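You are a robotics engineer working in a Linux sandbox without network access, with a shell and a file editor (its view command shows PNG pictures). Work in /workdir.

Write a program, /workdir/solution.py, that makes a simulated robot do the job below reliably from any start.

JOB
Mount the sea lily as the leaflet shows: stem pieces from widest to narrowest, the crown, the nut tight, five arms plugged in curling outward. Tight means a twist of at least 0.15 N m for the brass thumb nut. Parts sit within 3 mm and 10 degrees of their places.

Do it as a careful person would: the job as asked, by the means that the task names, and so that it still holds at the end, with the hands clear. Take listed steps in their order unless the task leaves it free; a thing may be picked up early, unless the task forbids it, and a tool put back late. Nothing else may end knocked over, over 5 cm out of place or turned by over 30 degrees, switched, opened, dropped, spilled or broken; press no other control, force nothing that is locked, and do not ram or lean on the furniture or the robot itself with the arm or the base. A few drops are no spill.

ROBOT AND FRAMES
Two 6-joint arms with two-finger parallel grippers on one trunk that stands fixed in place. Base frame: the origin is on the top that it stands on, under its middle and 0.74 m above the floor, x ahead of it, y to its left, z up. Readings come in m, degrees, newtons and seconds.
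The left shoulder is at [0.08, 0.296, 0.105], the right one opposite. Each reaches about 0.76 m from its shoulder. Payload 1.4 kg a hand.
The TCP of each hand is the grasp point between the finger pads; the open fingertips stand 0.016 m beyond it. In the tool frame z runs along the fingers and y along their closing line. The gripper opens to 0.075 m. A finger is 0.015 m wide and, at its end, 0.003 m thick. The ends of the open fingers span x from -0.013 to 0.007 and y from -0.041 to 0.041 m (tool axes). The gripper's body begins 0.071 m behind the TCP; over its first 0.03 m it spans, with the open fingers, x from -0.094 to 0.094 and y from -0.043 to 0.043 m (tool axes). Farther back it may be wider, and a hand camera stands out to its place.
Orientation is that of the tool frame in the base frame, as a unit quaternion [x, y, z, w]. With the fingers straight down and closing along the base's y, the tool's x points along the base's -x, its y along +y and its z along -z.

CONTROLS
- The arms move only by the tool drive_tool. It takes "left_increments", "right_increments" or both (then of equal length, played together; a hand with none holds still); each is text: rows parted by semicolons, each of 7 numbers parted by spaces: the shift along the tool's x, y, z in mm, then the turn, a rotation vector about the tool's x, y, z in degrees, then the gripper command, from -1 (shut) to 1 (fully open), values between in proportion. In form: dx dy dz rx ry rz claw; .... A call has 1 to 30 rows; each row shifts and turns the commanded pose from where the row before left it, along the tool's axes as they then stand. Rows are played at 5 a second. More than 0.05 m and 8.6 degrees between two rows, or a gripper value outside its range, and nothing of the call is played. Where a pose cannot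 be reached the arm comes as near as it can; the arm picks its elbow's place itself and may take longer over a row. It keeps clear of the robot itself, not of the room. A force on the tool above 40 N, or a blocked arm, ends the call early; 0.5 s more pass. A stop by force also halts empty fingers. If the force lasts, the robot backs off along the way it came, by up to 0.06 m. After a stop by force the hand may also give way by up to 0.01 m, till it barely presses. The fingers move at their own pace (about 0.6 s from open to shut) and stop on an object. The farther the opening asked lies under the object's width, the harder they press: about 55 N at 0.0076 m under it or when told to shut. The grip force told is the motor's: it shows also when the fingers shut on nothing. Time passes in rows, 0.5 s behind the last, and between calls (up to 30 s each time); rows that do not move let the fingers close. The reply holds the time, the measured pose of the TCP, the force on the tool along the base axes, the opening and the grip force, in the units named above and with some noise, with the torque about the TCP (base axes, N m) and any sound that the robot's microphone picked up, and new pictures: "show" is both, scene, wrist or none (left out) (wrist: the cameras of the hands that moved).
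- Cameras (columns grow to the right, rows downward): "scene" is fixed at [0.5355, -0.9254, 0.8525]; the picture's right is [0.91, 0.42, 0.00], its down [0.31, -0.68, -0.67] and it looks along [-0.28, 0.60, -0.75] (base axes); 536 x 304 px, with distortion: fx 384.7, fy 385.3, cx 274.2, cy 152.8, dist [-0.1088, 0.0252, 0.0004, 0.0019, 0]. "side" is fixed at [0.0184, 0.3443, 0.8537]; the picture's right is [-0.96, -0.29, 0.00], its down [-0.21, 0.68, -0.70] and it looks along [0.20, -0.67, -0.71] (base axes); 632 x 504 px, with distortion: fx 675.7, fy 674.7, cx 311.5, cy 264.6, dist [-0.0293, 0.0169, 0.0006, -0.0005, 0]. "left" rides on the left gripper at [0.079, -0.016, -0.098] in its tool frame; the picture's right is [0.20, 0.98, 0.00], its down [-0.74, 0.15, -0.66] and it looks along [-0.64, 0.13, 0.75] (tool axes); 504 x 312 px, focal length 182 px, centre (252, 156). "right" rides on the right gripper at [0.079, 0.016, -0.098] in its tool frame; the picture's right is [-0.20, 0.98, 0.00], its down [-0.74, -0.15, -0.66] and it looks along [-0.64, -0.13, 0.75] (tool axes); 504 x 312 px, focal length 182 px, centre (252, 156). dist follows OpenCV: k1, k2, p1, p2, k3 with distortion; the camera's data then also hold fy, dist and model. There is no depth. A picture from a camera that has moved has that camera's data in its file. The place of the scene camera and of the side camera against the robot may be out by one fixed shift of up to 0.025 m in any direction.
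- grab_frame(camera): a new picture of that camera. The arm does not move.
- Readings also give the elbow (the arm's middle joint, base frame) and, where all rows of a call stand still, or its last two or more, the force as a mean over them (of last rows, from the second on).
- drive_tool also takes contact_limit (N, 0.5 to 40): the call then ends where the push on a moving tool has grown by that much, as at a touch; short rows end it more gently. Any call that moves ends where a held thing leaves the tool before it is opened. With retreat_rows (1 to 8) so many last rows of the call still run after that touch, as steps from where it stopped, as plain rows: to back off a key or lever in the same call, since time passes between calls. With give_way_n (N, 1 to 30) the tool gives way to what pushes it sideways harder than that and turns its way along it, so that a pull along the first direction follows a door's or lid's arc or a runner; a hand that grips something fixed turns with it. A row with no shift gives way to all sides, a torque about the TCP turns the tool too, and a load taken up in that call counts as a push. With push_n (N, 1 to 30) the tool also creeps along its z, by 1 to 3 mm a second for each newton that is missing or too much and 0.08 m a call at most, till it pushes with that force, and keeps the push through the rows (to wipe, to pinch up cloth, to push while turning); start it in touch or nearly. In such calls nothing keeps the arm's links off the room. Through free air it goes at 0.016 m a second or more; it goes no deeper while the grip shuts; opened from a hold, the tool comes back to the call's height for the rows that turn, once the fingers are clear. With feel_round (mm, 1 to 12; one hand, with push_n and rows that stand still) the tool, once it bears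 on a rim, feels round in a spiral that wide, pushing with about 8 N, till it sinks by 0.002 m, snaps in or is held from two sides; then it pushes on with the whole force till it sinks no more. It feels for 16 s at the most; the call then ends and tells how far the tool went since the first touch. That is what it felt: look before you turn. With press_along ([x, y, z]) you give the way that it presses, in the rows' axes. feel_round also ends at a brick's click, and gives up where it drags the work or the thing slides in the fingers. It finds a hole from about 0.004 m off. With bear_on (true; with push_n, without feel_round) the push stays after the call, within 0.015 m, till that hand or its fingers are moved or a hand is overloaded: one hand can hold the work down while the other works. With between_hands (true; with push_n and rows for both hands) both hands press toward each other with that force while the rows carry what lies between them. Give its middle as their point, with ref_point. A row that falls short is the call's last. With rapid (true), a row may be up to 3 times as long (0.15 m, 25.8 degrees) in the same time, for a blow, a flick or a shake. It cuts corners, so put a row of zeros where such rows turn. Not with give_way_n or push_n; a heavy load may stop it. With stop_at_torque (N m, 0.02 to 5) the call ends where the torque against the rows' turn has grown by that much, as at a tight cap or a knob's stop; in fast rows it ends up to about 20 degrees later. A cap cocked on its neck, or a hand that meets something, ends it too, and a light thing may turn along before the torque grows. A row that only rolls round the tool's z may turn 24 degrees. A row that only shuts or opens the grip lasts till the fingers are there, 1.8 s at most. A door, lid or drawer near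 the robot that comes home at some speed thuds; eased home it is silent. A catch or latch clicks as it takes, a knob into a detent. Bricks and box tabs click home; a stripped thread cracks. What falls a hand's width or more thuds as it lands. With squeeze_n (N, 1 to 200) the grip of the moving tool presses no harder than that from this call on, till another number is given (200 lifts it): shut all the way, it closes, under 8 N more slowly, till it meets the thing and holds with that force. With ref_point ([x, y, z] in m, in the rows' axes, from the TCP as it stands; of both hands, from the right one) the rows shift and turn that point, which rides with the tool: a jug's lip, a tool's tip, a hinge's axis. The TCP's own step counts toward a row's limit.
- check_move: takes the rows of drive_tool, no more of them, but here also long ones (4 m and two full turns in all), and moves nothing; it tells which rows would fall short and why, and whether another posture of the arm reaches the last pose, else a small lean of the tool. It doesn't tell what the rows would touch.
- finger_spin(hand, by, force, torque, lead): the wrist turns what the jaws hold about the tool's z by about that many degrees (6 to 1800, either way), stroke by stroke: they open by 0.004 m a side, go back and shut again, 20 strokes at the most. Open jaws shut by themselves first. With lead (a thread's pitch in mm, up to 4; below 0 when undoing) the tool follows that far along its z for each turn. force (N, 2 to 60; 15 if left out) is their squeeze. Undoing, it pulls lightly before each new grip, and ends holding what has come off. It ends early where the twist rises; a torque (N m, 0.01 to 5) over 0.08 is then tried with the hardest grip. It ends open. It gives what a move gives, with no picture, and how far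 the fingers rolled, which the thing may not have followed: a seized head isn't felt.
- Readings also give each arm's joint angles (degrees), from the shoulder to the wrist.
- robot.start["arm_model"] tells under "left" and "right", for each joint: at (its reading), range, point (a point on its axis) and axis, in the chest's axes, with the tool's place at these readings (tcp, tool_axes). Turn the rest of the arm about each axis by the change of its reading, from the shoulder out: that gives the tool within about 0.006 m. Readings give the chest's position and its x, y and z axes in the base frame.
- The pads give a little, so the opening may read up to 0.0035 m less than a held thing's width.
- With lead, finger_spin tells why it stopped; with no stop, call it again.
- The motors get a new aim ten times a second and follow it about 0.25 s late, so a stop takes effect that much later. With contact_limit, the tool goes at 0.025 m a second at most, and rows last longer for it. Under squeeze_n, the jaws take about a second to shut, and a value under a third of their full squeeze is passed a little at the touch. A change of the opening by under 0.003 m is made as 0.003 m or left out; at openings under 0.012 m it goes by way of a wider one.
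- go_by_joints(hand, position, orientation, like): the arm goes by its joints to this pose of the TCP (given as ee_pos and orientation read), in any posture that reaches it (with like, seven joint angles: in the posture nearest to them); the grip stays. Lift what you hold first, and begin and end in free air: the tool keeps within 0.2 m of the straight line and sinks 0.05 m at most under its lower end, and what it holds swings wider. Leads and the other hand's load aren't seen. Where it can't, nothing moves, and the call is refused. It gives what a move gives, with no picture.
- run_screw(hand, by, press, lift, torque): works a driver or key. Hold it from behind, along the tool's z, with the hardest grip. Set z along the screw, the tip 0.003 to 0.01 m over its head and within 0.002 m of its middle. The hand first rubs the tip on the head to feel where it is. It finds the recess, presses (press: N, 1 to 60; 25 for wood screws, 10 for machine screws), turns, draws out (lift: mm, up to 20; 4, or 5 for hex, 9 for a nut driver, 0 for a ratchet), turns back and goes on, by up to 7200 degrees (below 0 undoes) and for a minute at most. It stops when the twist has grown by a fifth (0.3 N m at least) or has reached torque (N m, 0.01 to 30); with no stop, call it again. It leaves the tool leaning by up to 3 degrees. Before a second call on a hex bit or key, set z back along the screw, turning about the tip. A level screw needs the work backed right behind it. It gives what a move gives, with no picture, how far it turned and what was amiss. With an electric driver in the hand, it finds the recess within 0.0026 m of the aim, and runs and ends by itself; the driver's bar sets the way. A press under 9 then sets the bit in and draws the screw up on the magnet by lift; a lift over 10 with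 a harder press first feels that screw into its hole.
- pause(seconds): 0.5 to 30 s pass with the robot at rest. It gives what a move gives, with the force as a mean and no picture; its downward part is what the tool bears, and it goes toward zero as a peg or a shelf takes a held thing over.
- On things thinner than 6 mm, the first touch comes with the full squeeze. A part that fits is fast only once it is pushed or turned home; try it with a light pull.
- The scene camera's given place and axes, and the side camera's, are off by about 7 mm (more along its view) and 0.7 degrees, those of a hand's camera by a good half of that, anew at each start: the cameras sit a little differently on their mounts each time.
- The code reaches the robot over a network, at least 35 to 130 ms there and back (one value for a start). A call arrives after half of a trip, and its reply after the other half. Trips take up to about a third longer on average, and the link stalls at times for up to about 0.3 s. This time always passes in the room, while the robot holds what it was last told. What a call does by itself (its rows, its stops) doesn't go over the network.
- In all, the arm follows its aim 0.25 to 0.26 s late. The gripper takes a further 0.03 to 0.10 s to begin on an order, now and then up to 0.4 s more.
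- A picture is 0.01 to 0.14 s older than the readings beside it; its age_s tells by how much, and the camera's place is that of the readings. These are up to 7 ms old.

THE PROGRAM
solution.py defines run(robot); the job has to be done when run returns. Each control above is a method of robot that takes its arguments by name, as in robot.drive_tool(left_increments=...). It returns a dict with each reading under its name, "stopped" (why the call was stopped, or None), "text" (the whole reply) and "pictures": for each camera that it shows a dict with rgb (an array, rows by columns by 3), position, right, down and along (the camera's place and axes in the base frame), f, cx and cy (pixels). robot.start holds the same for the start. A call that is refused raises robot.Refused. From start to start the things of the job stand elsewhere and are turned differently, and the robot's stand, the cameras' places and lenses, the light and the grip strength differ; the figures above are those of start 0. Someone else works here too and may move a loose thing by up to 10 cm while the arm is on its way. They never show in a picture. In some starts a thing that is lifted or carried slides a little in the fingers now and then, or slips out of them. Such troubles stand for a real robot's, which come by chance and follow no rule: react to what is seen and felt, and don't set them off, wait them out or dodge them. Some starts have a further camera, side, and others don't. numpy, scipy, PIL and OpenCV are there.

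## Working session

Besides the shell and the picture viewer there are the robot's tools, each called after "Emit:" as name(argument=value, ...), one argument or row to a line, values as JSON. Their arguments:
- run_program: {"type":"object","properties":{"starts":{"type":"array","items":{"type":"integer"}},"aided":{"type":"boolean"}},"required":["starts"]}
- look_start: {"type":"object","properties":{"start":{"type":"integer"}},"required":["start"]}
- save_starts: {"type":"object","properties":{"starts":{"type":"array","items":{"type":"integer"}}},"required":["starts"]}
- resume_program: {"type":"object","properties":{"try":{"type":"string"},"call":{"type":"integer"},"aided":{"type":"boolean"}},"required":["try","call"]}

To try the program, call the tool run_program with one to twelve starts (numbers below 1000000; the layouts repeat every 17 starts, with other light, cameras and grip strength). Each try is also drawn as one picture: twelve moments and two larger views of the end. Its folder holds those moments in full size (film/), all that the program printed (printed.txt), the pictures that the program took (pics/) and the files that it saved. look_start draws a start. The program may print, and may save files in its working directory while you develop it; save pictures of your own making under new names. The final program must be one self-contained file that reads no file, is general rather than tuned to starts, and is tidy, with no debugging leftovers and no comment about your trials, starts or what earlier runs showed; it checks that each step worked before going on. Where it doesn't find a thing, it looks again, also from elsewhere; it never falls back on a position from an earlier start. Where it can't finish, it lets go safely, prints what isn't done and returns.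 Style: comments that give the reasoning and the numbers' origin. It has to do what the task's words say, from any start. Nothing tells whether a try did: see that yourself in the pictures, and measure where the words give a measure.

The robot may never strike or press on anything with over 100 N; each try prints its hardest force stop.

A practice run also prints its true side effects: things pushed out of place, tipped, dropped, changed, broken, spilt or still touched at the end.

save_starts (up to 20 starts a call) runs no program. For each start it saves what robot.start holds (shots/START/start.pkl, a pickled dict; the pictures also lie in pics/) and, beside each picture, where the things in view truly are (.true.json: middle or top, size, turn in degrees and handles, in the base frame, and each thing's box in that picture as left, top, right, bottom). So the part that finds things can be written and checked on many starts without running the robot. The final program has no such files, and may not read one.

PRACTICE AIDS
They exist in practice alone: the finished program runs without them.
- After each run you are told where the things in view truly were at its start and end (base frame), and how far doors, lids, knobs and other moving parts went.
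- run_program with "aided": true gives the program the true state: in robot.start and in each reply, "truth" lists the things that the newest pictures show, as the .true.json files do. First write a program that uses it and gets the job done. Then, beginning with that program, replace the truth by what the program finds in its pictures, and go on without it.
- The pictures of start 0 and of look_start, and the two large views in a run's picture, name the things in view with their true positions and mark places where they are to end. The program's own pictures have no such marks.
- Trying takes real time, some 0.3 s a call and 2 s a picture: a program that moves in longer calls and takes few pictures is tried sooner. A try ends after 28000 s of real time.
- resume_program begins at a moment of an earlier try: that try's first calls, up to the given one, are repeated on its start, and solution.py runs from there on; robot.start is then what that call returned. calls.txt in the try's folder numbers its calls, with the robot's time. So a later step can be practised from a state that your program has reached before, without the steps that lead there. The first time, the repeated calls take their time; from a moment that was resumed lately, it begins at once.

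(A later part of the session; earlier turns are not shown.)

```bash
cd /workdir && cat src/b_view.py src/c_find.py
```

```text
# ---------------------------------------------------------------- pictures

def gripper_mask(shape):
    """False where the hand camera sees its own gripper, wide open."""
    outline = [(203, 133), (220, 233), (257, 253), (320, 250), (297, 117), (313, 117), (420, 217),
               (390, 287), (367, 312), (143, 312), (110, 263), (133, 213)]
    mask = np.ones(shape, np.uint8)
    cv2.fillPoly(mask, [np.array(outline, np.int32)], 0)
    return cv2.erode(mask, np.ones((21, 21), np.uint8)) > 0  # the mount varies by about 10 px


class View:
    """One picture of the right hand's camera and the true pose that it was taken from."""

    def __init__(self, model, reply, side):
        picture = reply['pictures']['right']
        self.rgb = picture['rgb'].astype(np.float32)
        self.f, self.centre = picture['f'], np.array([picture['cx'], picture['cy']]) - 0.5
        self.q, self.side = model.joints(reply), side.copy()
        self.tool = model.tool(self.q, self.side)
        self.pose = self.tool @ model.mount()
        self.free = gripper_mask(self.rgb.shape[:2])
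        self.features, self.matches = None, {}

    @property
    def eye(self):
        return self.pose[:3, 3]

    def pixels(self, points):
        local = (points - self.eye) @ self.pose[:3, :3]
        return local[..., :2] / np.maximum(local[..., 2:], 1e-3) * self.f + self.centre

    def rays(self, pixels):
        flat = (np.asarray(pixels) - self.centre) / self.f
        rays = np.concatenate([flat, np.ones_like(flat[..., :1])], -1) @ self.pose[:3, :3].T
        return rays / norm(rays)[..., None]

    def slide(self, point, z):
        """The point at height z that shows at the same pixel."""
        return self.eye + (point - self.eye) * (z - self.eye[2]) / (point[2] - self.eye[2])

    def sees(self, points, past_gripper=True):
        size = np.array(self.free.shape[::-1])
        at = self.pixels(points)
        inside = ((at > 2) & (at < size - 3)).all(-1)
        if not past_gripper:
            return inside
        at = np.clip(at, 0, size - 1).astype(int)
        return inside & self.free[at[..., 1], at[..., 0]]

    def colours(self, points, image=None):
        return sample(self.rgb if image is None else image, self.pixels(points))


def sample(image, pixels):
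    flat = pixels.reshape(-1, 2).astype(np.float32)
    grid = np.resize(flat, (-(-len(flat) // 1000) * 1000, 2)).reshape(-1, 1000, 2)  # remap wants short rows
    values = cv2.remap(image, grid, None, cv2.INTER_CUBIC, borderMode=cv2.BORDER_REPLICATE)
    return values.reshape(grid.shape[0] * 1000, -1)[:len(flat)].reshape(*pixels.shape[:-1], -1)


def level_grid(middle, half, step, z):
    a = np.arange(-half, half + step / 2, step)
    x, y = np.meshgrid(a + middle[0], a + middle[1], indexing='ij')
    return np.stack([x, y, np.full_like(x, z)], -1)


# ---------------------------------------------------------------- calibration

def find_features(view):
    # The pictures are small, so they are doubled first. SIFT's places are a quarter pixel off.
    grey = cv2.cvtColor(view.rgb, cv2.COLOR_RGB2GRAY).astype(np.uint8)
    grey = cv2.resize(grey, None, fx=2, fy=2, interpolation=cv2.INTER_CUBIC)
    mask = cv2.resize(view.free.astype(np.uint8), grey.shape[::-1], interpolation=cv2.INTER_NEAREST)
    keys, words = cv2.SIFT_create(1500, contrastThreshold=0.015).detectAndCompute(grey, mask)
    if len(keys) < 2:
        return np.zeros((2, 2)), np.zeros((2, 128), np.float32)
    return (np.array([k.pt for k in keys]) + 0.25) / 2 - 0.5, np.sqrt(words / words.sum(1, keepdims=True))


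def match(a, b):
    """Pairs of features that look alike and fit one motion of the camera."""
    likeness = a.features[1] @ b.features[1].T
    best, rows = likeness.argmax(1), np.arange(len(likeness))
    top = likeness[rows, best].copy()
    mutual = likeness.argmax(0)[best] == rows
    likeness[rows, best] = 0
    pairs = np.c_[rows, best][mutual & (1 - top < 0.6 * (1 - likeness.max(1)))]
    if len(pairs) < 12:
        return []
    lens = np.array([[a.f, 0, a.centre[0]], [0, a.f, a.centre[1]], [0, 0, 1]])
    _, good = cv2.findEssentialMat(a.features[0][pairs[:, 0]], b.features[0][pairs[:, 1]], lens,
                                   cv2.RANSAC, 0.999, 0.7)
    return [] if good is None or good.sum() < 12 else pairs[good[:, 0] > 0].tolist()


def feature_tracks(views):
    """For each spot of the room that shows in three pictures or more, its (picture, pixel) pairs."""
    parent = {}

    def root(node):
        while parent.setdefault(node, node) != node:
            node = parent[node]
        return node

    for i, a in enumerate(views):
        a.features = a.features or find_features(a)
        for j, b in enumerate(views[:i]):
            if b not in a.matches:
                a.matches[b] = match(a, b) if a.pose[:3, 2] @ b.pose[:3, 2] > 0.3 else []
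            for m, n in a.matches[b]:
                parent[root((i, m))] = root((j, n))
    groups = {}
    for node in list(parent):
        groups.setdefault(root(node), []).append(node)
    return [[(i, views[i].features[0][k]) for i, k in group] for group in groups.values()
            if len(group) == len({i for i, _ in group}) >= 3]


def triangulate(views, track):
    eyes = np.array([views[i].eye for i, _ in track])
    rays = np.array([views[i].rays(at) for i, at in track])
    across = EYE - rays[:, :, None] * rays[:, None]
    point = np.linalg.solve(across.sum(0) + 1e-9 * EYE, np.einsum('nab,nb->a', across, eyes))
    if ((point - eyes) * rays).sum(1).min() < 0.05 or norm(point) > 6:
        return eyes[0] + 1.5 * rays[0]
    return point


def calibrate(model, views, marks=(), rounds=20):
    """Bundle adjustment: moves the room's spots, the cameras and the arm's errors until all agree.

    marks are (height, track) of spots whose height over the table is known; they level the frame.
    Returns the spots that are well placed, and the median misfit in pixels.
    """
    tracks = feature_tracks(views) + [track for _, track in marks]
    spots = np.array([triangulate(views, track) for track in tracks])
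    n, m, p = len(views), len(spots), len(model.x)
    first = spots.copy()
    hold = np.full((m, 3), 0.25)  # a weak tie keeps far spots from running away
    for k, (height, _) in enumerate(marks, m - len(marks)):
        first[k, 2], hold[k, 2] = height, 1 / 0.0002 ** 2
    cam = np.array([i for track in tracks for i, _ in track])
    spot = np.array([k for k, track in enumerate(tracks) for _ in track])
    seen = np.array([at for track in tracks for _, at in track])
    trust = np.tile([1 / 0.0003 ** 2] * 3 + [1 / np.radians(0.05) ** 2] * 3, n)  # how well the model holds
    f, centre = views[0].f, views[0].centre

    def expected(x):
        mount = model.mount(x)
        return [model.tool(v.q, v.side, x) @ mount for v in views]

    for turn in range(rounds):
        if turn % 7 == 0:
            now = expected(model.x)
            slope = np.array([np.concatenate([gap(a, b) for a, b in zip(now, expected(model.x + 1e-5 * e))])
                              for e in np.eye(p)]).T / 1e-5
        poses = np.array([v.pose for v in views])
        axes, arm = poses[cam, :3, :3], spots[spot] - poses[cam, :3, 3]
        local = np.einsum('nk,nkl->nl', arm, axes)
        depth = np.maximum(local[:, 2:], 0.02)
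        miss = seen - (local[:, :2] / depth * f + centre)
        scale = max(0.4, 10 * 0.75 ** (turn * 20 / rounds))  # outliers are weeded out gradually
        weight = 1 / (1 + (norm(miss) / scale) ** 2) ** (1 if turn < 0.7 * rounds else 2) / 0.3 ** 2
        by_local = np.concatenate([np.eye(2) * (f / depth)[:, None], (-local[:, :2] * f / depth ** 2)[..., None]], 2)
        by_spot = by_local @ axes.transpose(0, 2, 1)
        both = np.concatenate([by_spot, -by_spot, np.cross(by_spot, arm[:, None])], 2)
        hess = np.einsum('n,nab,nac->nbc', weight, both, both)
        grad = np.einsum('n,nab,na->nb', weight, both, miss)
        spot_hess, spot_grad = np.zeros((m, 3, 3)), hold * (first - spots)
        cam_hess, cam_grad, cross = np.zeros((n, 6, 6)), np.zeros((n, 6)), np.zeros((m, n, 6, 3))
        np.add.at(spot_hess, spot, hess[:, :3, :3])
        np.add.at(spot_grad, spot, grad[:, :3])
        np.add.at(cam_hess, cam, hess[:, 3:, 3:])
        np.add.at(cam_grad, cam, grad[:, 3:])
        np.add.at(cross, (spot, cam), hess[:, 3:, :3])
        damping = hold + (25 / norm(spots - poses[0, :3, 3]) ** 2)[:, None]
        loose = np.linalg.inv(spot_hess + EYE * damping[:, None])
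        cross = cross.reshape(m, 6 * n, 3)
        carried = cross @ loose

        # The spots are eliminated; the cameras' poses and the model's numbers remain.
        tie = np.c_[np.eye(6 * n), -slope]
        off = np.concatenate([gap(v.pose, pose) for v, pose in zip(views, expected(model.x))])
        a, b = tie.T @ (trust[:, None] * tie), tie.T @ (trust * off)
        a[:6 * n, :6 * n] += block_diag(*cam_hess) - np.tensordot(carried, cross, ([0, 2], [0, 2]))
        b[:6 * n] += cam_grad.ravel() - np.einsum('mab,mb->a', carried, spot_grad)
        a[6 * n:, 6 * n:] += np.diag(model.SPREAD ** -2)
        b[6 * n:] += (model.TYPICAL - model.x) / model.SPREAD ** 2
        step = np.linalg.solve(a, b)
        spots += np.einsum('mab,mb->ma', loose, spot_grad - np.einsum('mab,a->mb', cross, step[:6 * n]))
        model.x = model.x + step[6 * n:]
        for view, change in zip(views, step[:6 * n].reshape(n, 6)):
            view.pose = stepped(view.pose, change)
    for view in views:
        view.tool = view.pose @ inverse(model.mount())
    firm = (np.bincount(spot, norm(miss) < 0.7, m) >= 3) & (np.trace(loose, axis1=1, axis2=2) < 0.004 ** 2)
    return spots[firm], np.median(norm(miss))


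# ---------------------------------------------------------------- finding things
# Sizes are in m and were measured from the hand camera's pictures.

TOPS = {'stem': 0.020, 'crown': 0.030, 'nut': 0.012}
BORE_RADIUS, SOCKET_OUT, CROWN_RADIUS = 0.0034, 0.02125, 0.0292


def pale(rgb):
    """Bright on ivory, brass and wood; at most half of that on the red top and the grey slab."""
    return np.maximum(rgb[..., 1] - 0.75 * rgb[..., 2], 1)


def circle(middle, radius, angles):
    """Points of a level circle and the way it runs there."""
    angles = np.asarray(angles, float)
    return middle + radius * heading(angles), heading(angles + 90)


def polygon(corners, count, margin=0.12):
    """Points on the sides of a polygon and the way it runs there."""
    sides = np.roll(corners, -1, 0) - corners
    share = np.linspace(margin, 1 - margin, count)[:, None, None]
    return (corners + share * sides).reshape(-1, 3), np.tile(sides / norm(sides)[:, None], (count, 1))


def fit_edges(edges, start, spread, reaches=(3, 1.5, 1.2)):
    """Moves a model's numbers until its outlines lie on the pictures' edges.

    edges(x) lists (view, image, points, directions, sign); with a sign, the image has to get
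    brighter (1) or darker (-1) toward the left of the outline. Returns the numbers, their
    standard errors and, for each point, whether an edge lies there.
    """
    x, spread = np.array(start, float), np.array(spread, float)

    def pixels(numbers):
        return np.vstack([view.pixels(points) for view, _, points, _, _ in edges(numbers)])

    for reach in reaches:
        steps = np.arange(-reach - 1, reach + 1.01, 0.25)
        normals, slopes = [], []
        for view, image, points, directions, sign in edges(x):
            at = view.pixels(points)
            along = view.pixels(points + 1e-4 * directions) - at
            left = np.c_[along[:, 1], -along[:, 0]] / norm(along)[:, None]
            change = 4 * gaussian_filter1d(sample(image, at[:, None] + steps[:, None] * left[:, None]), 2, 1, 1)
            normals.append(left)
            slopes.append((sign * change.mean(2) if sign else norm(change))[:, 3:-3] * view.sees(points, False)[:, None])
        normals, slopes, steps = np.vstack(normals), np.vstack(slopes), steps[3:-3]
        rows, peak = np.arange(len(slopes)), np.clip(slopes.argmax(1), 1, len(steps) - 2)
        a, b, c = (slopes[rows, peak + k] for k in (-1, 0, 1))
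        found = (b > 2) & (b >= a) & (b >= c)
        offset = steps[peak] + 0.25 * np.clip(0.5 * (a - c) / np.minimum(a + c - 2 * b, -1e-9), -1, 1)
        here = pixels(x)
        jac = np.array([((pixels(x + 1e-5 * e) - here) * normals).sum(1) for e in np.eye(len(x))]).T / 1e-5
        step = np.zeros(len(x))
        for turn in range(8):
            weight = found / (1 + ((offset - jac @ step) / max(0.35, reach * 0.6 ** turn)) ** 2) ** 2 / 0.3 ** 2
            hess = jac.T @ (jac * weight[:, None]) + np.diag(spread ** -2)
            step = np.linalg.solve(hess, jac.T @ (weight * offset) + (start - x) / spread ** 2)
        x = x + step
    return x, np.sqrt(np.diag(np.linalg.inv(hess))), found & (np.abs(offset - jac @ step) < 0.7)


def hole_middle(view, guess, radius=BORE_RADIUS):
    """The middle of a dark round hole in a level face, as the centre of its darkness."""
    image, middle = pale(view.rgb), np.array(guess, float)
    for _ in range(4):
        grid = level_grid(middle, 0.006, 0.0003, middle[2])
        out, shade = norm(grid - middle), view.colours(grid, image)[..., 0]
        face = np.median(shade[(out > radius + 0.0015) & (out < radius + 0.0026)])
        dark = np.clip((0.85 - shade / face) / 0.25, 0, 1) * (out < radius + 0.0013)
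        if dark.sum() < 30:
            return None
        middle = (grid * dark[..., None]).sum((0, 1)) / dark.sum()
    return middle


Disc = namedtuple('Disc', 'kind top radius view')


def find_discs(view):
    """The stem pieces, crown and nut that stand on the table in this picture.

    Seen from above, each is a pale disc round a dark bore. Its far rim stands clear against the
    table and gives the radius; the near rim blends into its own side.
    """
    z, step = TOPS['stem'], 0.001
    image, height = pale(view.rgb), view.eye[2] - z
    reach = min(0.34, 2.0 * height)
    grid = level_grid(view.eye + 0.4 * reach * heading(bearing(view.pose[:3, 2])), reach, step, z)
    shade = np.log(np.maximum(cv2.GaussianBlur(view.colours(grid, image)[..., 0], (0, 0), 0.8), 1))
    ring = (np.abs(np.hypot(*np.mgrid[-7:8, -7:8]) - 6) < 0.5).astype(np.uint8)
    depth = cv2.GaussianBlur(cv2.erode(shade, ring) - shade, (0, 0), 1)
    peaks = (depth > 0.12) & (depth == cv2.dilate(depth, np.ones((7, 7)))) & view.sees(grid, False)
    discs, radii = [], np.arange(0.0055, 0.036, 0.00025)
    for guess in grid[peaks & (norm((grid - view.eye)[..., :2]) < reach)]:
        middle = hole_middle(view, guess)
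        if middle is None:
            continue
        spokes = heading(bearing(middle - view.eye) + np.linspace(-100, 100, 25))
        profiles = view.colours(middle + radii[:, None] * spokes[:, None], image)[..., 0]
        face = np.median(profiles[:, 1:6])
        rough = np.median(radii[(profiles < 0.68 * face).argmax(1)])
        fall = gaussian_filter1d(profiles, 3, 1, 1) * (np.abs(radii - rough) < 0.003)
        rims = radii[fall.argmin(1)]
        radius = np.median(rims)
        beyond = middle + (radius + 0.004) * spokes
        outside = view.colours(beyond)
        true_rim = ((np.abs(rims - radius) < 0.0007 + 0.04 * radius) & (pale(outside) < 0.66 * face)
                    & (outside[:, 0] > 1.12 * outside[:, 1]) & view.sees(beyond, False))
        if not 0.007 < radius < 0.034 or true_rim.mean() < 0.6:
            continue
        colour, table = np.median(view.colours(middle + 0.0065 * spokes), 0), np.median(outside[true_rim], 0)
        brassy = colour[1] / (colour[2] + 1) > 1.5 * table[1] / (table[2] + 1)
        kind = 'crown' if radius > 0.024 else 'nut' if brassy else 'stem'
        top = view.slide(middle, TOPS[kind])
        discs.append(Disc(kind, top, rims[true_rim].mean() * (view.eye[2] - top[2]) / height, view))
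    return discs


def group_discs(discs, within):
    """Sightings sorted into one list for each thing, the nearest sighting first."""
    groups = []
    for disc in sorted(discs, key=lambda d: norm(d.top - d.view.eye)):
        for group in groups:
            if group[0].kind == disc.kind and norm(group[0].top - disc.top) < within:
                group.append(disc)
                break
        else:
            groups.append([disc])
    return groups


def level_marks(views):
    """The parts' bores, whose heights are known, as marks for calibrate()."""
    groups = group_discs([d for view in views for d in find_discs(view)], 0.018)
    return [(group[0].top[2], [(views.index(d.view), d.view.pixels(d.top)) for d in group])
            for group in groups if len({d.view for d in group}) == len(group) > 1]


def socket_outlines(x, z, sockets):
    """Sockets of a crown at (x, y, yaw): 6.4 by 4.5 mm, 21.25 mm from its middle."""
    corners = np.array([(-3.2, -2.25, 0), (3.2, -2.25, 0), (3.2, 2.25, 0), (-3.2, 2.25, 0)]) / 1000 + [SOCKET_OUT, 0, 0]
    sides = [polygon(place(frame([x[0], x[1], z], rot(UP * x[2]) @ yawed(72 * k)), corners), 4, 0.22) for k in sockets]
    return np.vstack([points for points, _ in sides]), np.vstack([directions for _, directions in sides])


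def fit_crown(view, top, yaw, free):
    """(x, y, yaw of socket 0) of a crown whose top is near `top`, and the share of the free sockets' edges found."""
    image, round_it = pale(view.rgb), np.arange(0, 360, 10)

    def rim(x):
        return view, view.rgb, *circle(np.r_[x[:2], top[2]], CROWN_RADIUS, round_it), 0

    middle = np.r_[fit_edges(lambda x: [rim(x)], top[:2], [0.002] * 2, (4, 2, 1.2))[0], top[2]]
    yaws = np.arange(0, 72.0) if yaw is None else np.degrees(yaw) + np.arange(-30.0, 31)
    spokes = heading(yaws[:, None] + 72 * np.array(free))

    def shade(out, aside=0.0):
        return np.log(np.maximum(view.colours(middle + out * spokes + aside * np.cross(UP, spokes), image)[..., 0], 1))

    dark = np.minimum(shade(SOCKET_OUT, 0.0048), shade(SOCKET_OUT, -0.0048))
    dark = np.clip(dark - (shade(SOCKET_OUT) + shade(SOCKET_OUT + 0.0015)) / 2, -0.1, 1).sum(1)
    x, _, good = fit_edges(lambda x: [(view, image, *socket_outlines(x, top[2], free), 0), rim(x)],
                           [*middle[:2], np.radians(yaws[gaussian_filter1d(dark, 2).argmax()])], [0.001, 0.001, 0.05],
                           (1.5, 1.2, 1.2))
    return x, good[:-len(round_it)].mean()
```

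```bash
cd /workdir && cat src/d_shapes.py src/e_hand.py
```

```text
# Outlines about the rod and about the holder's middle, their heights, and their tints beside the table's.
Shape = namedtuple('Shape', 'name corners tint')
SLAB = Shape('base', np.array([(-90, 12.4, 26), (-60, -62.4, 26), (55, -62.3, 26), (87.7, -25.2, 26),
                               (80, 39.7, 26), (30, 67.7, 26), (-49.9, 60.1, 26)]) / 1000, (-0.31, -0.05))
HOLDER = Shape('arm holder', np.array([(-90, -30, 20), (90, -30, 20), (90, 30, 20), (-90, 30, 20)]) / 1000,
               (-0.12, 0.30))
TABLE_TINT = (0.32, 0.06)


def tint(rgb):
    """Red over green and green over blue, as logarithms: shade does not change them."""
    return -np.diff(np.log(np.maximum(rgb, 0) + 4), axis=-1)


def likeness(tints, to):
    return np.exp(-((tints - to) ** 2).sum(-1) / (2 * 0.1 ** 2))


def flat_pose(x):
    return frame([x[0], x[1], 0], rot(UP * x[2]))


def search_shape(views, shape, middle, half):
    """Rough place of a flat outline: its own tint inside and the table's round it."""
    step = 0.004
    grid = level_grid(middle, half + 0.1, step, shape.corners[0, 2])
    votes, count = np.zeros((2, *grid.shape[:2]), np.float32), np.zeros(grid.shape[:2], np.float32)
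    for view in views:
        valid = view.sees(grid) & (norm(grid - view.eye) < 3.5 * view.eye[2])
        tints, table = tint(view.colours(grid)), np.array(TABLE_TINT)
        for _ in range(2):
            weight = likeness(tints, table) * valid + 1e-9
            table = (tints * weight[..., None]).sum((0, 1)) / weight.sum()
        votes += valid * np.array([likeness(tints, table + shape.tint), likeness(tints, table)])
        count += valid
    evidence = (votes[0] - votes[1]) / np.maximum(count, 1)
    best = (-1, None)
    for yaw in np.radians(np.arange(0, 360, 5)):
        inside = np.zeros((59, 59), np.uint8)
        outline = place(flat_pose([0, 0, yaw]), shape.corners)[:, 1::-1] / step + 29
        cv2.fillPoly(inside, [np.round(outline * 16).astype(np.int32)], 1, shift=4)
        round_it = cv2.dilate(inside, np.ones((7, 7), np.uint8)) - inside
        score = cv2.filter2D(evidence, -1, inside / inside.sum() - round_it / round_it.sum())[25:-25, 25:-25]
        if score.max() > best[0]:
            at = grid[25:-25, 25:-25][np.unravel_index(score.argmax(), score.shape)]
            best = (score.max(), np.array([at[0], at[1], yaw]))
    return best


def fit_shape(views, shape, x, reaches=(4, 2, 1.5)):
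    """Exact place (x, y, yaw) of an outline from its edges, or None where too few of them show."""
    points, directions = polygon(shape.corners, 14)
    shown = [(view, view.sees(place(flat_pose(x), points))) for view in views]
    shown = [(view, part) for view, part in shown if part.sum() > 0.25 * len(points)]
    if not shown:
        return None

    def edges(x):
        pose = flat_pose(x)
        return [(view, view.rgb, place(pose, points[part]), directions[part] @ pose[:3, :3].T, 0)
                for view, part in shown]

    x, error, good = fit_edges(edges, x, [0.01, 0.01, 0.1], reaches)
    return x if good.mean() > 0.45 and error[:2].max() < 0.0005 else None


def find_shape(views, shape, middle, half):
    score, x = search_shape(views, shape, middle, half)
    return fit_shape(views, shape, x) if score > 0.6 else None


def easel_blocks(spots):
    """The leaflet's easel as stacked obstacles, from the spots on its printed face.

    The face is 0.42 m wide and 0.265 m high, and rises at 60 degrees.
    """
    spots = spots[(spots[:, 2] > 0.008) & (spots[:, 2] < 0.28) & (norm(spots - [0.55, -0.1, 0.1]) < 0.45)]
    best = (0, None, None)
    for yaw in range(-20, 110) if len(spots) else ():
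        feet = spots @ heading(yaw) - spots[:, 2] / np.tan(np.radians(60))
        close = np.abs(feet[:, None] - feet) < 0.004
        best = max(best, (close.sum(1).max(), yaw, close[close.sum(1).argmax()]), key=lambda b: b[0])
    count, yaw, on_face = best
    if count < 15:
        return np.zeros((0, 8))
    spots, back, along = spots[on_face], heading(yaw), heading(yaw + 90)
    foot = np.median(spots @ back - spots[:, 2] / np.tan(np.radians(60)))
    low, high = np.percentile(spots @ along, [1, 99])
    half = max(0.21, 0.42 - (high - low) / 2 - 0.012)  # the part that wasn't seen may lie at either end
    fronts = foot + np.arange(12) * 0.022 / np.tan(np.radians(60))
    return np.vstack([block(back * (front + foot + 0.2) / 2 + along * (low + high) / 2, 0.022 * (k + 1),
                            half=((foot + 0.2 - front) / 2, half), yaw=np.radians(yaw))
                      for k, front in enumerate(fronts)])


# ---------------------------------------------------------------- moving

NO_LOAD = np.zeros((0, 4))


def block(middle, top, radius=0.0, half=(0, 0), yaw=0.0, foot=-1.0):
    """An upright obstacle: a box with half sides `half`, grown by `radius`."""
    return np.array([[middle[0], middle[1], yaw, *half, radius, foot, top]])


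def balls_as_blocks(balls):
    return np.vstack([block(b, b[2] + b[3], b[3], foot=b[2] - b[3]) for b in balls])


@lru_cache(None)
def hand_balls(opening):
    """The gripper as balls (x, y, z, radius) in the tool frame."""
    balls = [(0.079, 0.015, -0.098, 0.024), (0.04, 0.01, -0.115, 0.018)]  # the camera and its stalk
    for z in (0.012, 0.006, 0, -0.008, -0.018, -0.03, -0.044, -0.06):
        # Each finger is a wedge: it thickens toward the body, and its back slopes at 45 degrees.
        radius = np.interp(-z, [-0.013, 0.008, 0.017, 0.044], [0.0016, 0.0033, 0.0047, 0.0105])
        front, back = 0.006 - radius, z - 0.018 + radius
        for x in np.linspace(front, min(front, back), 2 + int(abs(front - back) / (2.5 * radius))):
            balls += [(x, side * (opening / 2 + radius), z, radius) for side in (1, -1)]
    balls += [(x, y, -0.086, 0.015) for x in np.linspace(-0.08, -0.006, 5) for y in np.linspace(-0.03, 0.03, 4)]
    return np.array(balls)


def clearance(balls, blocks):
    """The least distance from any ball to any block or to the table."""
    dx, dy = balls[:, None, 0] - blocks[:, 0], balls[:, None, 1] - blocks[:, 1]
    cos, sin = np.cos(blocks[:, 2]), np.sin(blocks[:, 2])
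    level = np.hypot(np.maximum(np.abs(dx * cos + dy * sin) - blocks[:, 3], 0),
                     np.maximum(np.abs(dy * cos - dx * sin) - blocks[:, 4], 0)) - blocks[:, 5]
    upright = np.maximum(balls[:, None, 2] - blocks[:, 7], blocks[:, 6] - balls[:, None, 2])
    apart = np.hypot(np.maximum(level, 0), np.maximum(upright, 0)) + np.minimum(np.maximum(level, upright), 0)
    return (np.minimum(apart.min(1), balls[:, 2]) - balls[:, 3]).min()


class Hand:
    """The right hand, driven in true coordinates."""

    def __init__(self, robot):
        self.robot, self.model = robot, Model(robot.start)
        self.arm = self.model.arm
        self.q, self.side = self.model.joints(robot.start), np.zeros(6)
        self.opening = robot.start['right_width']  # the opening last asked for
        self.load = NO_LOAD  # what it holds, as balls in the tool frame
        self.note(robot.start)

    def note(self, reply):
        q = self.model.joints(reply)
        self.side = self.side_at(q)
        self.q, self.reply, self.width = q, reply, reply['right_width']
        self.force = np.array(reply.get('right_mean force', reply['right_ft_force']))
        self.halted = bool(reply.get('stopped')) or 'out of reach' in reply['text']
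        self.view = View(self.model, reply, self.side) if 'right' in reply.get('pictures', {}) else None

    def side_at(self, q):
        return np.clip(self.side + (q - self.q) / np.radians(0.12), -1, 1)

    @property
    def pose(self):
        return self.model.tool(self.q, self.side)

    def joints_for(self, pose, near=None, room=1.5):
        """Readings for a true pose that keep `room` degrees off the joints' limits, or None."""
        q = self.model.readings_for(pose, 0, near)
        return q if self.arm.room(q) >= room else None

    def rows(self, poses, first=None):
        """Rows that lead through poses as the motors read them.

        They start from the reading, not from the last command, so whatever the arm trails by
        is carried along and made up for.
        """
        last, rows = self.arm.chain(self.q if first is None else first)[0], []
        for pose in poses:
            step = inverse(last) @ pose
            rows.append([*step[:3, 3] * 1000, *np.degrees(rotvec(step[:3, :3]))])
            last = pose
        return rows

    def text(self, rows):
        claw = np.clip(self.opening / 0.0375 - 1, -1, 1)
        return ';'.join(' '.join(f'{value:.4f}' for value in [*row, claw][:7]) for row in rows)

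    def play(self, rows, look=False, **options):
        """Plays rows; False if they were cut short."""
        rows = list(rows) + [[0] * 6] * (2 if look else 0)  # a picture lags, so the hand rests first
        for first in range(0, len(rows), 30):
            if look and first + 30 >= len(rows):
                options['show'] = 'wrist'
            self.note(self.robot.drive_tool(right_increments=self.text(rows[first:first + 30]), **options))
            if len(self.load) and self.width < 0.5 * self.held_width:
                self.load = NO_LOAD
                raise Slipped('a part slipped out of the fingers')
            if self.halted:
                return False
        return True

    def line(self, pose, step=0.02, onward=False, shake=0.0, **options):
        """Goes straight to a true pose.

        onward: the rows start at the last aim instead, as they have to when the hand was held back.
        shake: degrees by which the joints swing on the way, which takes the sticking out of them.
        """
        q = self.model.readings_for(pose, self.side, self.q)
        if q is None:
            raise Trouble('a pose is out of reach')
        first = self.aim if onward else self.q
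        q = self.model.readings_for(pose, self.side_at(q), q)
        start = self.arm.chain(first)[0]
        way = gap(start, self.arm.chain(q)[0])
        count = int(max(norm(way[:3]) / step, np.degrees(norm(way[3:])) / 6)) + 1
        poses = [stepped(start, way * k / count) for k in range(1, count + 1)]
        if shake:
            poses += poses[-1:] * 5
            swing = self.arm.jacobian(q)[1] @ np.radians([0.5, 1, -1, 1, 0.8, 0.8]) * shake
            fade = np.minimum(1, np.arange(len(poses))[::-1] / 4)
            poses = [stepped(p, swing * f * (-1) ** k) for k, (p, f) in enumerate(zip(poses[::-1], fade[::-1]))][::-1]
        self.aim = q
        return self.play(self.rows(poses, first), **options)

    def settle(self, pose, within=0.0008, tries=4, look=False):
        """Friction leaves the arm a millimetre or two off; a few nudges take that out."""
        for _ in range(tries):
            off = gap(self.pose, pose)
            if norm(off[:3]) < within and np.degrees(norm(off[3:])) < 1:
                break
            self.line(pose, shake=1.0)
        return self.look() if look else None

    def feed(self, point, target, end, spacing, taps=70, shake=1.0):
        """Lowers a held point (tool frame) from over `target` to the height `end`, through any hole that it meets.

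        Neither hole nor hand is known to better than half a millimetre. So wherever the point is
        held up, it is lifted and tried again at the next place of a spiral.
        """
        axes, middle = self.pose[:3, :3], np.array(target[:2])
        bias, z, tried = np.zeros(2), target[2], 0

        def go(xy, height, **options):
            self.line(frame(np.r_[xy + bias, height] - axes @ point, axes), 0.002, onward=True, **options)
            return place(self.pose, point)

        self.aim, spot, level = self.q, middle, z
        for _ in range(taps):
            aim = max(z - 0.006, end - 0.002)
            at = go(spot, aim, shake=shake)
            say('   tap', tried, (spot - target[:2]) * 1000, 'aim %.1f' % ((aim - target[2]) * 1000), (at - target) * 1000, self.force)
            if at[2] < end + 0.0005:
                return True
            bias += 0.5 * (spot - at[:2])
            if at[2] < level - 0.004:
                middle, level, tried = at[:2], at[2], 0
            if at[2] < aim + 0.002:
                z = aim
                continue
            tried += 1
            go(spot, at[2] + 0.001)
            spot, z = middle + spacing * np.sqrt(tried) * heading(137.5 * tried)[:2], at[2] + 0.002
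            go(spot, z + 0.001, shake=shake)
        return False

    def look(self):
        self.play([], look=True)
        return self.view

    def grip(self, opening, **options):
        self.opening = opening
        self.play([[0] * 6] * 3, **options)

    def hold(self, load):
        self.load, self.held_width = load, self.width

    def release(self, opening, **options):
        self.load = NO_LOAD
        self.grip(opening, **options)

    def balls(self, q, opening=None, load=None):
        """Hand, load, wrist and forearm as balls in the room."""
        pose, _, at = self.arm.chain(q + self.model.errors(q, 0, self.model.x))
        opening = max(self.opening, self.width) if opening is None else opening
        local = np.vstack([hand_balls(round(opening, 3)), self.load if load is None else load])
        knuckle = place(pose, [-0.044, 0, -0.125])
        links = [np.linspace(a, b, n) for a, b, n in ((knuckle, at[4], 3), (at[4], at[3], 3), (at[3], at[2], 7))]
        middles = place(self.model.stand(self.model.x), np.vstack([place(pose, local[:, :3]), *links]))
        return np.c_[middles, np.r_[local[:, 3], [0.036] * 13]]

    def between(self, a, b, step):
        """Joint angles from a to b, so close that the hand moves by about `step` between them."""
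        tools = [self.arm.chain(q)[0] for q in np.linspace(a, b, 9)]
        ways = np.array([gap(p, n) for p, n in zip(tools, tools[1:])])
        count = int(8 * max(norm(ways[:, :3]).max(), 0.25 * norm(ways[:, 3:]).max()) / step) + 1
        return np.linspace(a, b, count + 1)[1:]

    def route(self, goal, blocks, margin=0.015):
        """Joint angles to pass on a short clear way to the goal, or None."""
        nodes = [self.q, goal]
        for q in (self.q, goal):
            pose = self.model.tool(q)
            turn = bearing(pose[:3, 3] - self.arm.foot)
            stops = [shifted(pose, UP * up - pose[:3, 2] * back)
                     for up, back in ((0.04, 0), (0.09, 0), (0.14, 0), (0, 0.06), (0.02, 0.12))]
            stops += [frame(self.arm.foot + out * heading(turn) + z * UP, facing(turn, lean))
                      for out, z, lean in ((0.18, 0.13, 5), (0.17, 0.23, 25), (0.26, 0.32, 42), (0.4, 0.25, 35))]
            nodes += [n for n in map(self.joints_for, stops) if n is not None]
        nodes = np.array(nodes)
        free = [clearance(self.balls(q), blocks) for q in nodes]
        need = [min(margin, room - 0.3 * abs(room) - 0.0005) if k < 2 else margin for k, room in enumerate(free)]
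        cost = norm((nodes[:, None] - nodes) * [1.3, 1, 1, 0.7, 0.7, 0.3]) + 0.15
        blocked = np.less(free, need)
        cost[blocked], cost[:, blocked] = 0, 0
        checked = set()
        while True:
            came = shortest_path(cost, indices=0, return_predecessors=True)[1]
            if came[1] < 0:
                return None
            way = [1]
            while way[0] != 0:
                way.insert(0, came[way[0]])
            for a, b in zip(way, way[1:]):
                if (a, b) not in checked:
                    path = self.between(nodes[a], nodes[b], 0.008)
                    # Near a tight start or goal, the room asked for grows with the distance from it.
                    out = 0.002 * np.arange(1, len(path) + 1)
                    wanted = np.minimum(margin, np.minimum(need[a] + out - out[0], need[b] + out[-1] - out))
                    if any(clearance(self.balls(q), blocks) < w for q, w in zip(path, wanted)):
                        cost[a, b] = 0
                        break
                    checked.add((a, b))
            else:
                return nodes[way]

    def travel(self, pose, blocks, look=False):
        """Goes to a pose through free air."""
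        for _ in range(3):
            goal = self.joints_for(pose)
            way = None if goal is None else self.route(goal, blocks)
            if way is None:
                raise Trouble('found no clear way for the arm')
            path = []
            for a, b in zip(way, way[1:]):
                steps = self.between(a, b, 0.028)
                path += [(2 * a + steps[0]) / 3, *steps[:-1], (2 * b + np.vstack([a, steps])[-2]) / 3, b]
            if self.play(self.rows(self.arm.chain(q)[0] for q in path), look=look):
                return self.view
            if self.reply['stopped']:
                raise Trouble('the arm was stopped on its way')
        raise Trouble('the arm did not get to its goal')

    def allowed(self, poses):
        """Whether the robot would let the hand go through these poses without meeting itself."""
        joints = [self.q]
        for pose in poses:
            q = self.joints_for(pose)
            if q is None:
                return False
            joints += list(self.between(joints[-1], q, 0.15))
        rows = self.rows(self.arm.chain(q)[0] for q in joints[1:])
        return 'fall short' not in self.robot.check_move(right_increments=self.text(rows))['text']
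```

```bash
cd /workdir && cat src/f_job.py src/g_nut.py
```

```text
# ---------------------------------------------------------------- the job

ROD_TOP, CROWN_TOP, HOLDFAST_TOP = 0.176, 0.166, 0.036
# An arm as balls (x, y, z, radius) about the top of its peg; it curls toward x.
ARM = np.array([(0, 0, -9, 3), (0, 0, -4, 3), (0, 0, 0, 4.3), (0.45, 0, 10, 4), (1.3, 0, 20, 3.7), (2.4, 0, 30, 3.5),
                (4.1, 0, 40, 3.3), (7.2, 0, 50, 3.1), (12.9, 0, 60, 3), (21.5, 0, 70, 2.7), (33, 0, 78, 2.5),
                (38, 0, 81, 2)]) / 1000
ARM_OPENING = 0.02
RAISED = np.array([0, 0, 0, 0, 0, 0, 1, 1])
PARTS = {'widest stem piece': ('stem', 0.0178), 'wide stem piece': ('stem', 0.0155),
         'middling stem piece': ('stem', 0.01325), 'narrow stem piece': ('stem', 0.0109),
         'narrowest stem piece': ('stem', 0.00885), 'crown': ('crown', 0.0292), 'nut': ('nut', 0.0113)}
# Hand poses to look from: distance and bearing from the arm's foot, height, turn of the camera from that
# bearing, lean. They pass over or short of the rod and exercise every joint.
SURVEY = [(0.27, -60, 0.15, 45, 0), (0.25, -60, 0.15, 100, 0), (0.2, -55, 0.2, 45, 20), (0.16, -35, 0.15, 0, -4),
          (0.15, 0, 0.15, 0, -4), (0.15, 35, 0.15, 0, -4), (0.17, 65, 0.16, 0, 0), (0.23, 65, 0.15, -100, 0),
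          (0.22, 55, 0.21, -50, 28), (0.25, 30, 0.22, -35, 30), (0.24, 5, 0.25, 0, 32), (0.27, -15, 0.22, 35, 27),
          (0.3, -35, 0.195, 20, 15), (0.37, -35, 0.2, 35, 30), (0.38, -15, 0.22, -15, 27)]


def name_of(disc):
    names = [name for name, (kind, _) in PARTS.items() if kind == disc.kind]
    name = min(names, key=lambda n: abs(PARTS[n][1] - disc.radius))
    return name if abs(PARTS[name][1] - disc.radius) < 0.0015 else None


def arm_balls(pose):
    return np.c_[place(pose, ARM[:, :3]), np.maximum(ARM[:, 3], 0.0045)]


def low_grip(axes):
    """The TCP's height at which the fingertips pass 3.5 mm over the table."""
    balls = hand_balls(0.03)
    return 0.0035 - (balls[:, :3] @ axes[2] - balls[:, 3]).min()


def opening_for(name):
    return min(0.075, 2 * PARTS[name][1] + 0.018)


class Job:
    def __init__(self, robot):
        self.hand = Hand(robot)
        self.foot = self.hand.arm.foot
        self.loose = {}  # name: middle of the top face, for the parts that stand on the table
        self.mounted, self.offsets = [], []
        self.base = self.holder = self.crown = None
        self.waiting, self.plugged = list(range(5)), []
        self.easel = np.zeros((0, 8))
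        self.views = []

    # ---- the scene

    def polar(self, out, turn, z, twist, lean):
        return frame(self.foot + out * heading(turn) + z * UP, facing(turn + twist, lean))

    @property
    def rod(self):
        return np.r_[self.base[:2], 0]

    @property
    def bias(self):
        """By how much the hand had to miss the rod, as it was seen, to get the pieces on."""
        return np.sum(self.offsets, 0) / (len(self.offsets) + 0.5)

    def blocks(self, but=()):
        """Everything that the arm has to keep clear of."""
        blocks = [block(self.foot, 0.16, 0.045), block([0, 0], 1.0, 0.045), self.easel]
        blocks += [block(top, top[2], PARTS[name][1]) for name, top in self.loose.items() if name not in but]
        if self.base is not None:
            blocks += [block(self.rod, 0.027, 0.03, (0.06, 0.038), self.base[2]), block(self.rod, HOLDFAST_TOP, 0.03)]
            if 'rod' not in but:
                z = HOLDFAST_TOP
                for name in self.mounted:
                    kind, radius = PARTS[name]
                    blocks.append(block(self.rod, z + TOPS[kind], radius, foot=z))
                    z += TOPS[kind]
                blocks.append(block(self.rod, ROD_TOP, 0.003))
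        if self.holder is not None and 'holder' not in but:
            blocks.append(block(self.holder, 0.021, 0, (0.09, 0.03), self.holder[2]))
            blocks += [balls_as_blocks(arm_balls(self.stand_of(hole))) for hole in self.waiting]
        blocks += [balls_as_blocks(arm_balls(self.socket_of(k))) for k in self.plugged]
        return np.vstack(blocks)

    def look_at(self, point, distance, twists=(0, 20, -20, 40, -40), slopes=(35, 42, 50, 28, 58, 65)):
        """A picture in which the point lies 22 degrees over the middle, clear of the fingers.

        The camera looks down at it at the first slope (from upright) and twist that the arm can take.
        """
        hand, blocks = self.hand, self.blocks()
        for slope in slopes:
            for twist in twists:
                turn = bearing(point - self.foot) + twist
                axes = facing(turn, slope - 19)
                eye = point - distance * facing(turn, slope)[:, 2]
                pose = frame(eye - axes @ hand.model.mount()[:3, 3], axes)
                q = hand.joints_for(pose, room=3)
                if q is not None and clearance(hand.balls(q), blocks) > 0.012 and hand.route(q, blocks) is not None:
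                    return hand.travel(pose, blocks, look=True)
        raise Trouble('found no place to look from')

    def take_in(self, views):
        """Notes the loose parts that these pictures show."""
        discs = [d for view in views for d in find_discs(view)]
        crowns = [d for d in discs if d.kind == 'crown']
        # A socket of the crown, or the holdfast round the rod, can pass for a stem piece.
        discs = [d for d in discs if d.kind == 'crown' or not any(norm((d.top - c.top)[:2]) < 0.036 for c in crowns)]
        discs = [d for d in discs if self.base is None or norm((d.top - self.rod)[:2]) > 0.06]
        found = {}
        for group in sorted(group_discs(discs, 0.005), key=len):
            name = name_of(group[0]._replace(radius=np.median([d.radius for d in group[:3]])))
            if name and name not in self.mounted:
                found[name] = group[0].top
        self.loose.update(found)
        return found

    def survey(self):
        hand = self.hand
        for stop in SURVEY:
            self.views.append(hand.travel(self.polar(*stop), self.blocks(), look=True))
        calibrate(hand.model, self.views)
        for _ in range(2):
            spots, misfit = calibrate(hand.model, self.views, level_marks(self.views), rounds=8)
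        self.easel = easel_blocks(spots)
        self.base = find_shape(self.views, SLAB, [0.38, -0.3], 0.2)
        self.holder = find_shape(self.views, HOLDER, [0.52, -0.45], 0.24)
        if heading(np.degrees(self.holder[2])) @ (np.r_[self.holder[:2], 0] - self.foot) < 0:
            self.holder[2] += np.pi
        self.take_in(self.views)

    # ---- round parts

    def lean_for_rod(self, z):
        """The least lean with which the wrist can hold the TCP at height z over the rod."""
        turn = bearing(self.rod - self.foot)
        for lean in range(8, 41, 2):
            if self.hand.joints_for(frame(self.rod + z * UP, facing(turn, lean)), room=3) is not None:
                return lean
        raise Trouble('the rod is out of reach')

    def grasp_at(self, name, top, twist, lean):
        """Hover and grasp poses for a part whose top is there; the fingertips stay 2 mm over the table."""
        turn, out = bearing(top - self.foot), norm((top - self.foot)[:2])
        axes = facing(turn + twist, lean)
        grasp = frame([*top[:2], max(low_grip(axes), TOPS[PARTS[name][0]] - 0.008)], axes)
        return shifted(grasp, 0.04 * UP + heading(turn) * np.clip(0.125 - out, 0, 0.03)), grasp

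    def fits(self, name, top, twist, lean):
        """Whether that grasp is within reach and clear of other things and of the robot itself."""
        hand, poses = self.hand, self.grasp_at(name, top, twist, lean)
        joints = [hand.joints_for(pose, room=3) for pose in poses]
        if any(q is None for q in joints):
            return False
        others, opening = self.blocks(but=[name])[1:], opening_for(name)
        if min(clearance(hand.balls(q, opening, NO_LOAD) + [0, 0, 0.005, 0], others) for q in joints) < 0.005:
            return False
        turn, out = bearing(top - self.foot), norm((top - self.foot)[:2])
        return out > 0.21 or hand.allowed([self.polar(0.22, turn, 0.12, np.clip(twist, -90, 90), 0), *poses])

    def seek(self, name):
        """Looks round until the part shows."""
        self.loose.pop(name, None)
        for stop in SURVEY[3:] + SURVEY[:3]:
            try:
                if name in self.take_in([self.hand.travel(self.polar(*stop), self.blocks(), look=True)]):
                    return
            except Trouble:
                continue
        raise Trouble(f'the {name} is nowhere to be seen')

    def pick(self, name, choices):
        """Takes a part with the first (twist, lean) that fits. Returns that, or None if none does."""
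        hand, (kind, radius) = self.hand, PARTS[name]
        for _ in range(6):
            if name not in self.loose:
                self.seek(name)
            before = self.loose[name]
            choice = next((c for c in choices if self.fits(name, before, *c)), None)
            if choice is None:
                return None
            hand.opening = 0.075
            view = hand.travel(self.grasp_at(name, before, *choice)[0], self.blocks(), look=True)
            if name not in self.take_in([view]):
                say('not seen', name)
                del self.loose[name]
                continue
            if norm(self.loose[name] - before) > 0.004:
                say('moved', name, (self.loose[name] - before) * 1000)
                continue
            hover, grasp = self.grasp_at(name, self.loose[name], *choice)
            hand.opening = opening_for(name)
            hand.line(shifted(grasp, 0.006 * UP))
            hand.settle(grasp, 0.0012)
            hand.grip(0, look=True)
            say('grip', name, choice, hand.width, hand.reply['right_grasp_force'], place(inverse(hand.pose), self.loose[name]) * 1000)
            if abs(hand.width + 0.002 - 2 * radius) > 0.003:
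                hand.grip(opening_for(name))
                hand.line(hover)
                continue
            self.held = inverse(hand.pose) @ frame(self.loose.pop(name))
            self.held[1, 3] = 0  # the fingers have drawn it to their middle
            hand.hold(np.array([[*place(self.held, -UP * TOPS[kind] / 2), radius]]))
            hand.line(hover)
            return choice
        raise Trouble(f'could not take hold of the {name}')

    def put_down(self, name, top, twist, lean):
        hand = self.hand
        hover, grasp = self.grasp_at(name, top, twist, lean)
        hand.travel(hover, self.blocks())
        hand.line(shifted(grasp, 0.006 * UP))
        hand.settle(grasp, 0.0015)
        self.loose[name] = np.r_[(hand.pose @ self.held)[:2, 3], TOPS[PARTS[name][0]]]
        hand.release(opening_for(name))
        hand.line(hover)

    def take(self, name):
        """Takes a part so that it is upright when the hand leans as it has to over the rod."""
        lean = self.lean_for_rod(0.222 if name == 'crown' else 0.21)
        twists = (0, -20, 20, -40, 40, -60, 60, -80, 80)
        for _ in range(3):
            choice = self.pick(name, [(twist, more) for more in (lean, lean + 8, lean + 16) for twist in twists])
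            if choice:
                return choice[1]
            # Close to its own foot the arm cannot lean that way, so the part is first set farther out.
            choice = self.pick(name, [(twist, back) for back in (0, -10, -20, -30) for twist in (-45, -30, -60, 45, 0)])
            if choice is None:
                break
            here = (self.hand.pose @ self.held)[:3, 3] * [1, 1, 0] + TOPS[PARTS[name][0]] * UP
            spots = [self.foot + out * heading(turn) + here[2] * UP for out in (0.17, 0.19, 0.22) for turn in range(-50, 80, 10)]
            for spot in sorted(spots, key=lambda s: norm(s - here)):
                if (clearance(np.array([[*spot[:2], 0.1, 0]]), self.blocks() + [0, 0, 0, 0, 0, 0, 0, 1]) >= 0.04 and self.fits(name, spot, *choice)
                        and any(self.fits(name, spot, twist, lean) for twist in twists)):
                    break
            self.put_down(name, spot, *choice)
        raise Trouble(f'the {name} is out of reach')

    def mount(self, name):
        hand, (kind, radius) = self.hand, PARTS[name]
        lean = self.take(name)
        axes, height = facing(bearing(self.rod - self.foot), lean), TOPS[kind]

        def over(z, off=0):
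            return frame(self.rod + off + UP * (z + height) - axes @ self.held[:3, 3], axes)

        def bottom():
            return (hand.pose @ self.held)[:3, 3] - height * UP

        view = hand.travel(over(ROD_TOP + 0.009), self.blocks(), look=True)
        base = fit_shape([view], SLAB, self.base)
        say('at rod', hand.width, 'base', None if base is None else (base - self.base) * 1000)
        if base is None or norm(base[:2] - self.base[:2]) > 0.002:
            self.base = find_shape([view], SLAB, self.base, 0.12)
            say('base moved', self.base)
            hand.travel(over(ROD_TOP + 0.009), self.blocks(), look=True)
        if kind == 'nut':
            return
        hand.settle(over(ROD_TOP + 0.003, self.bias))
        if not hand.feed(place(self.held, -height * UP), self.rod + self.bias + (ROD_TOP + 0.003) * UP, ROD_TOP - 0.02, 0.0007):
            raise Trouble(f'the {name} does not go on the rod')
        self.offsets.append((bottom() - self.rod) * [1, 1, 0])
        seat = HOLDFAST_TOP + sum(TOPS[PARTS[n][0]] for n in self.mounted)
        goal = over(seat + 0.001, (bottom() - self.rod) * [1, 1, 0])
        goal[2, 3] = max(goal[2, 3], ROD_TOP - 0.066)
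        hand.line(goal, step=0.008)
        say('down', (bottom() - self.rod - seat * UP) * 1000, hand.force)
        hand.release(min(0.075, opening_for(name) + 0.01))
        self.mounted.append(name)
        hand.line(frame([*hand.pose[:2, 3], ROD_TOP + 0.025], axes), look=True)

    # ---- the nut

    def wring(self, pose_at, start, end, step=5, **options):
        """Turns the hand through the poses pose_at(degrees); False if it was stopped."""
        hand = self.hand
        joints = [hand.model.readings_for(pose_at(turn), hand.side, hand.q)
                  for turn in np.linspace(start, end, int(abs(end - start) / step) + 2)[1:]]
        return hand.play(hand.rows(hand.arm.chain(q)[0] for q in joints), **options)

    def screw_nut(self):
        hand, point = self.hand, place(self.held, -TOPS['nut'] * UP)
        axes = hand.pose[:3, :3]
        hand.settle(frame(self.rod + self.bias + (ROD_TOP + 0.003) * UP - axes @ point, axes), 0.0005)
        if not hand.feed(point, self.rod + self.bias + (ROD_TOP + 0.003) * UP, ROD_TOP - 0.0035, 0.0007):
            raise Trouble('the nut does not go on the rod')
        z = ROD_TOP - 0.0045

        def at(turn):
            return frame(self.rod + z * UP + yawed(turn) @ (self.bias / 2 - axes @ point) + self.bias / 2, yawed(turn) @ axes)

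        def now():
            return wrap(bearing(hand.pose[:3, 1]) - bearing(axes[:, 1]))

        swing = next(s for s in range(55, 15, -5) if all(hand.joints_for(at(t), room=3) is not None for t in (s, -s)))
        idle, turned = [], 0
        for stroke in range(70):
            before = now()
            free = self.wring(at, before, -swing, stop_at_torque=0.2)
            turned += before - now()
            z = max(ROD_TOP - 0.0095, z - (before - now()) / 360 * 0.001)
            twist = hand.reply['right_wrist_torque'][2]
            say('stroke', stroke, '%.0f' % turned, hand.width, twist, hand.force)
            if free:
                idle.append(twist)
            else:
                hand.aim, goal = hand.q, now()
                while goal > -swing and twist - np.median(idle or [0]) < 0.28:
                    goal -= 4
                    hand.line(at(goal), onward=True)
                    twist = hand.reply['right_wrist_torque'][2]
                    say('  more', '%.1f %.1f' % (goal, now()), twist)
                if twist - np.median(idle or [0]) >= 0.28:
                    break
            hand.release(0.034)
            self.wring(at, now(), swing, step=8)
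            hand.settle(at(swing), 0.0007, 2)
            hand.grip(0)
        else:
            raise Trouble('the nut does not get tight')
        hand.release(0.045)
        self.mounted.append('nut')
        hand.line(shifted(hand.pose, 0.012 * UP - 0.03 * heading(bearing(self.rod - self.foot))))
```

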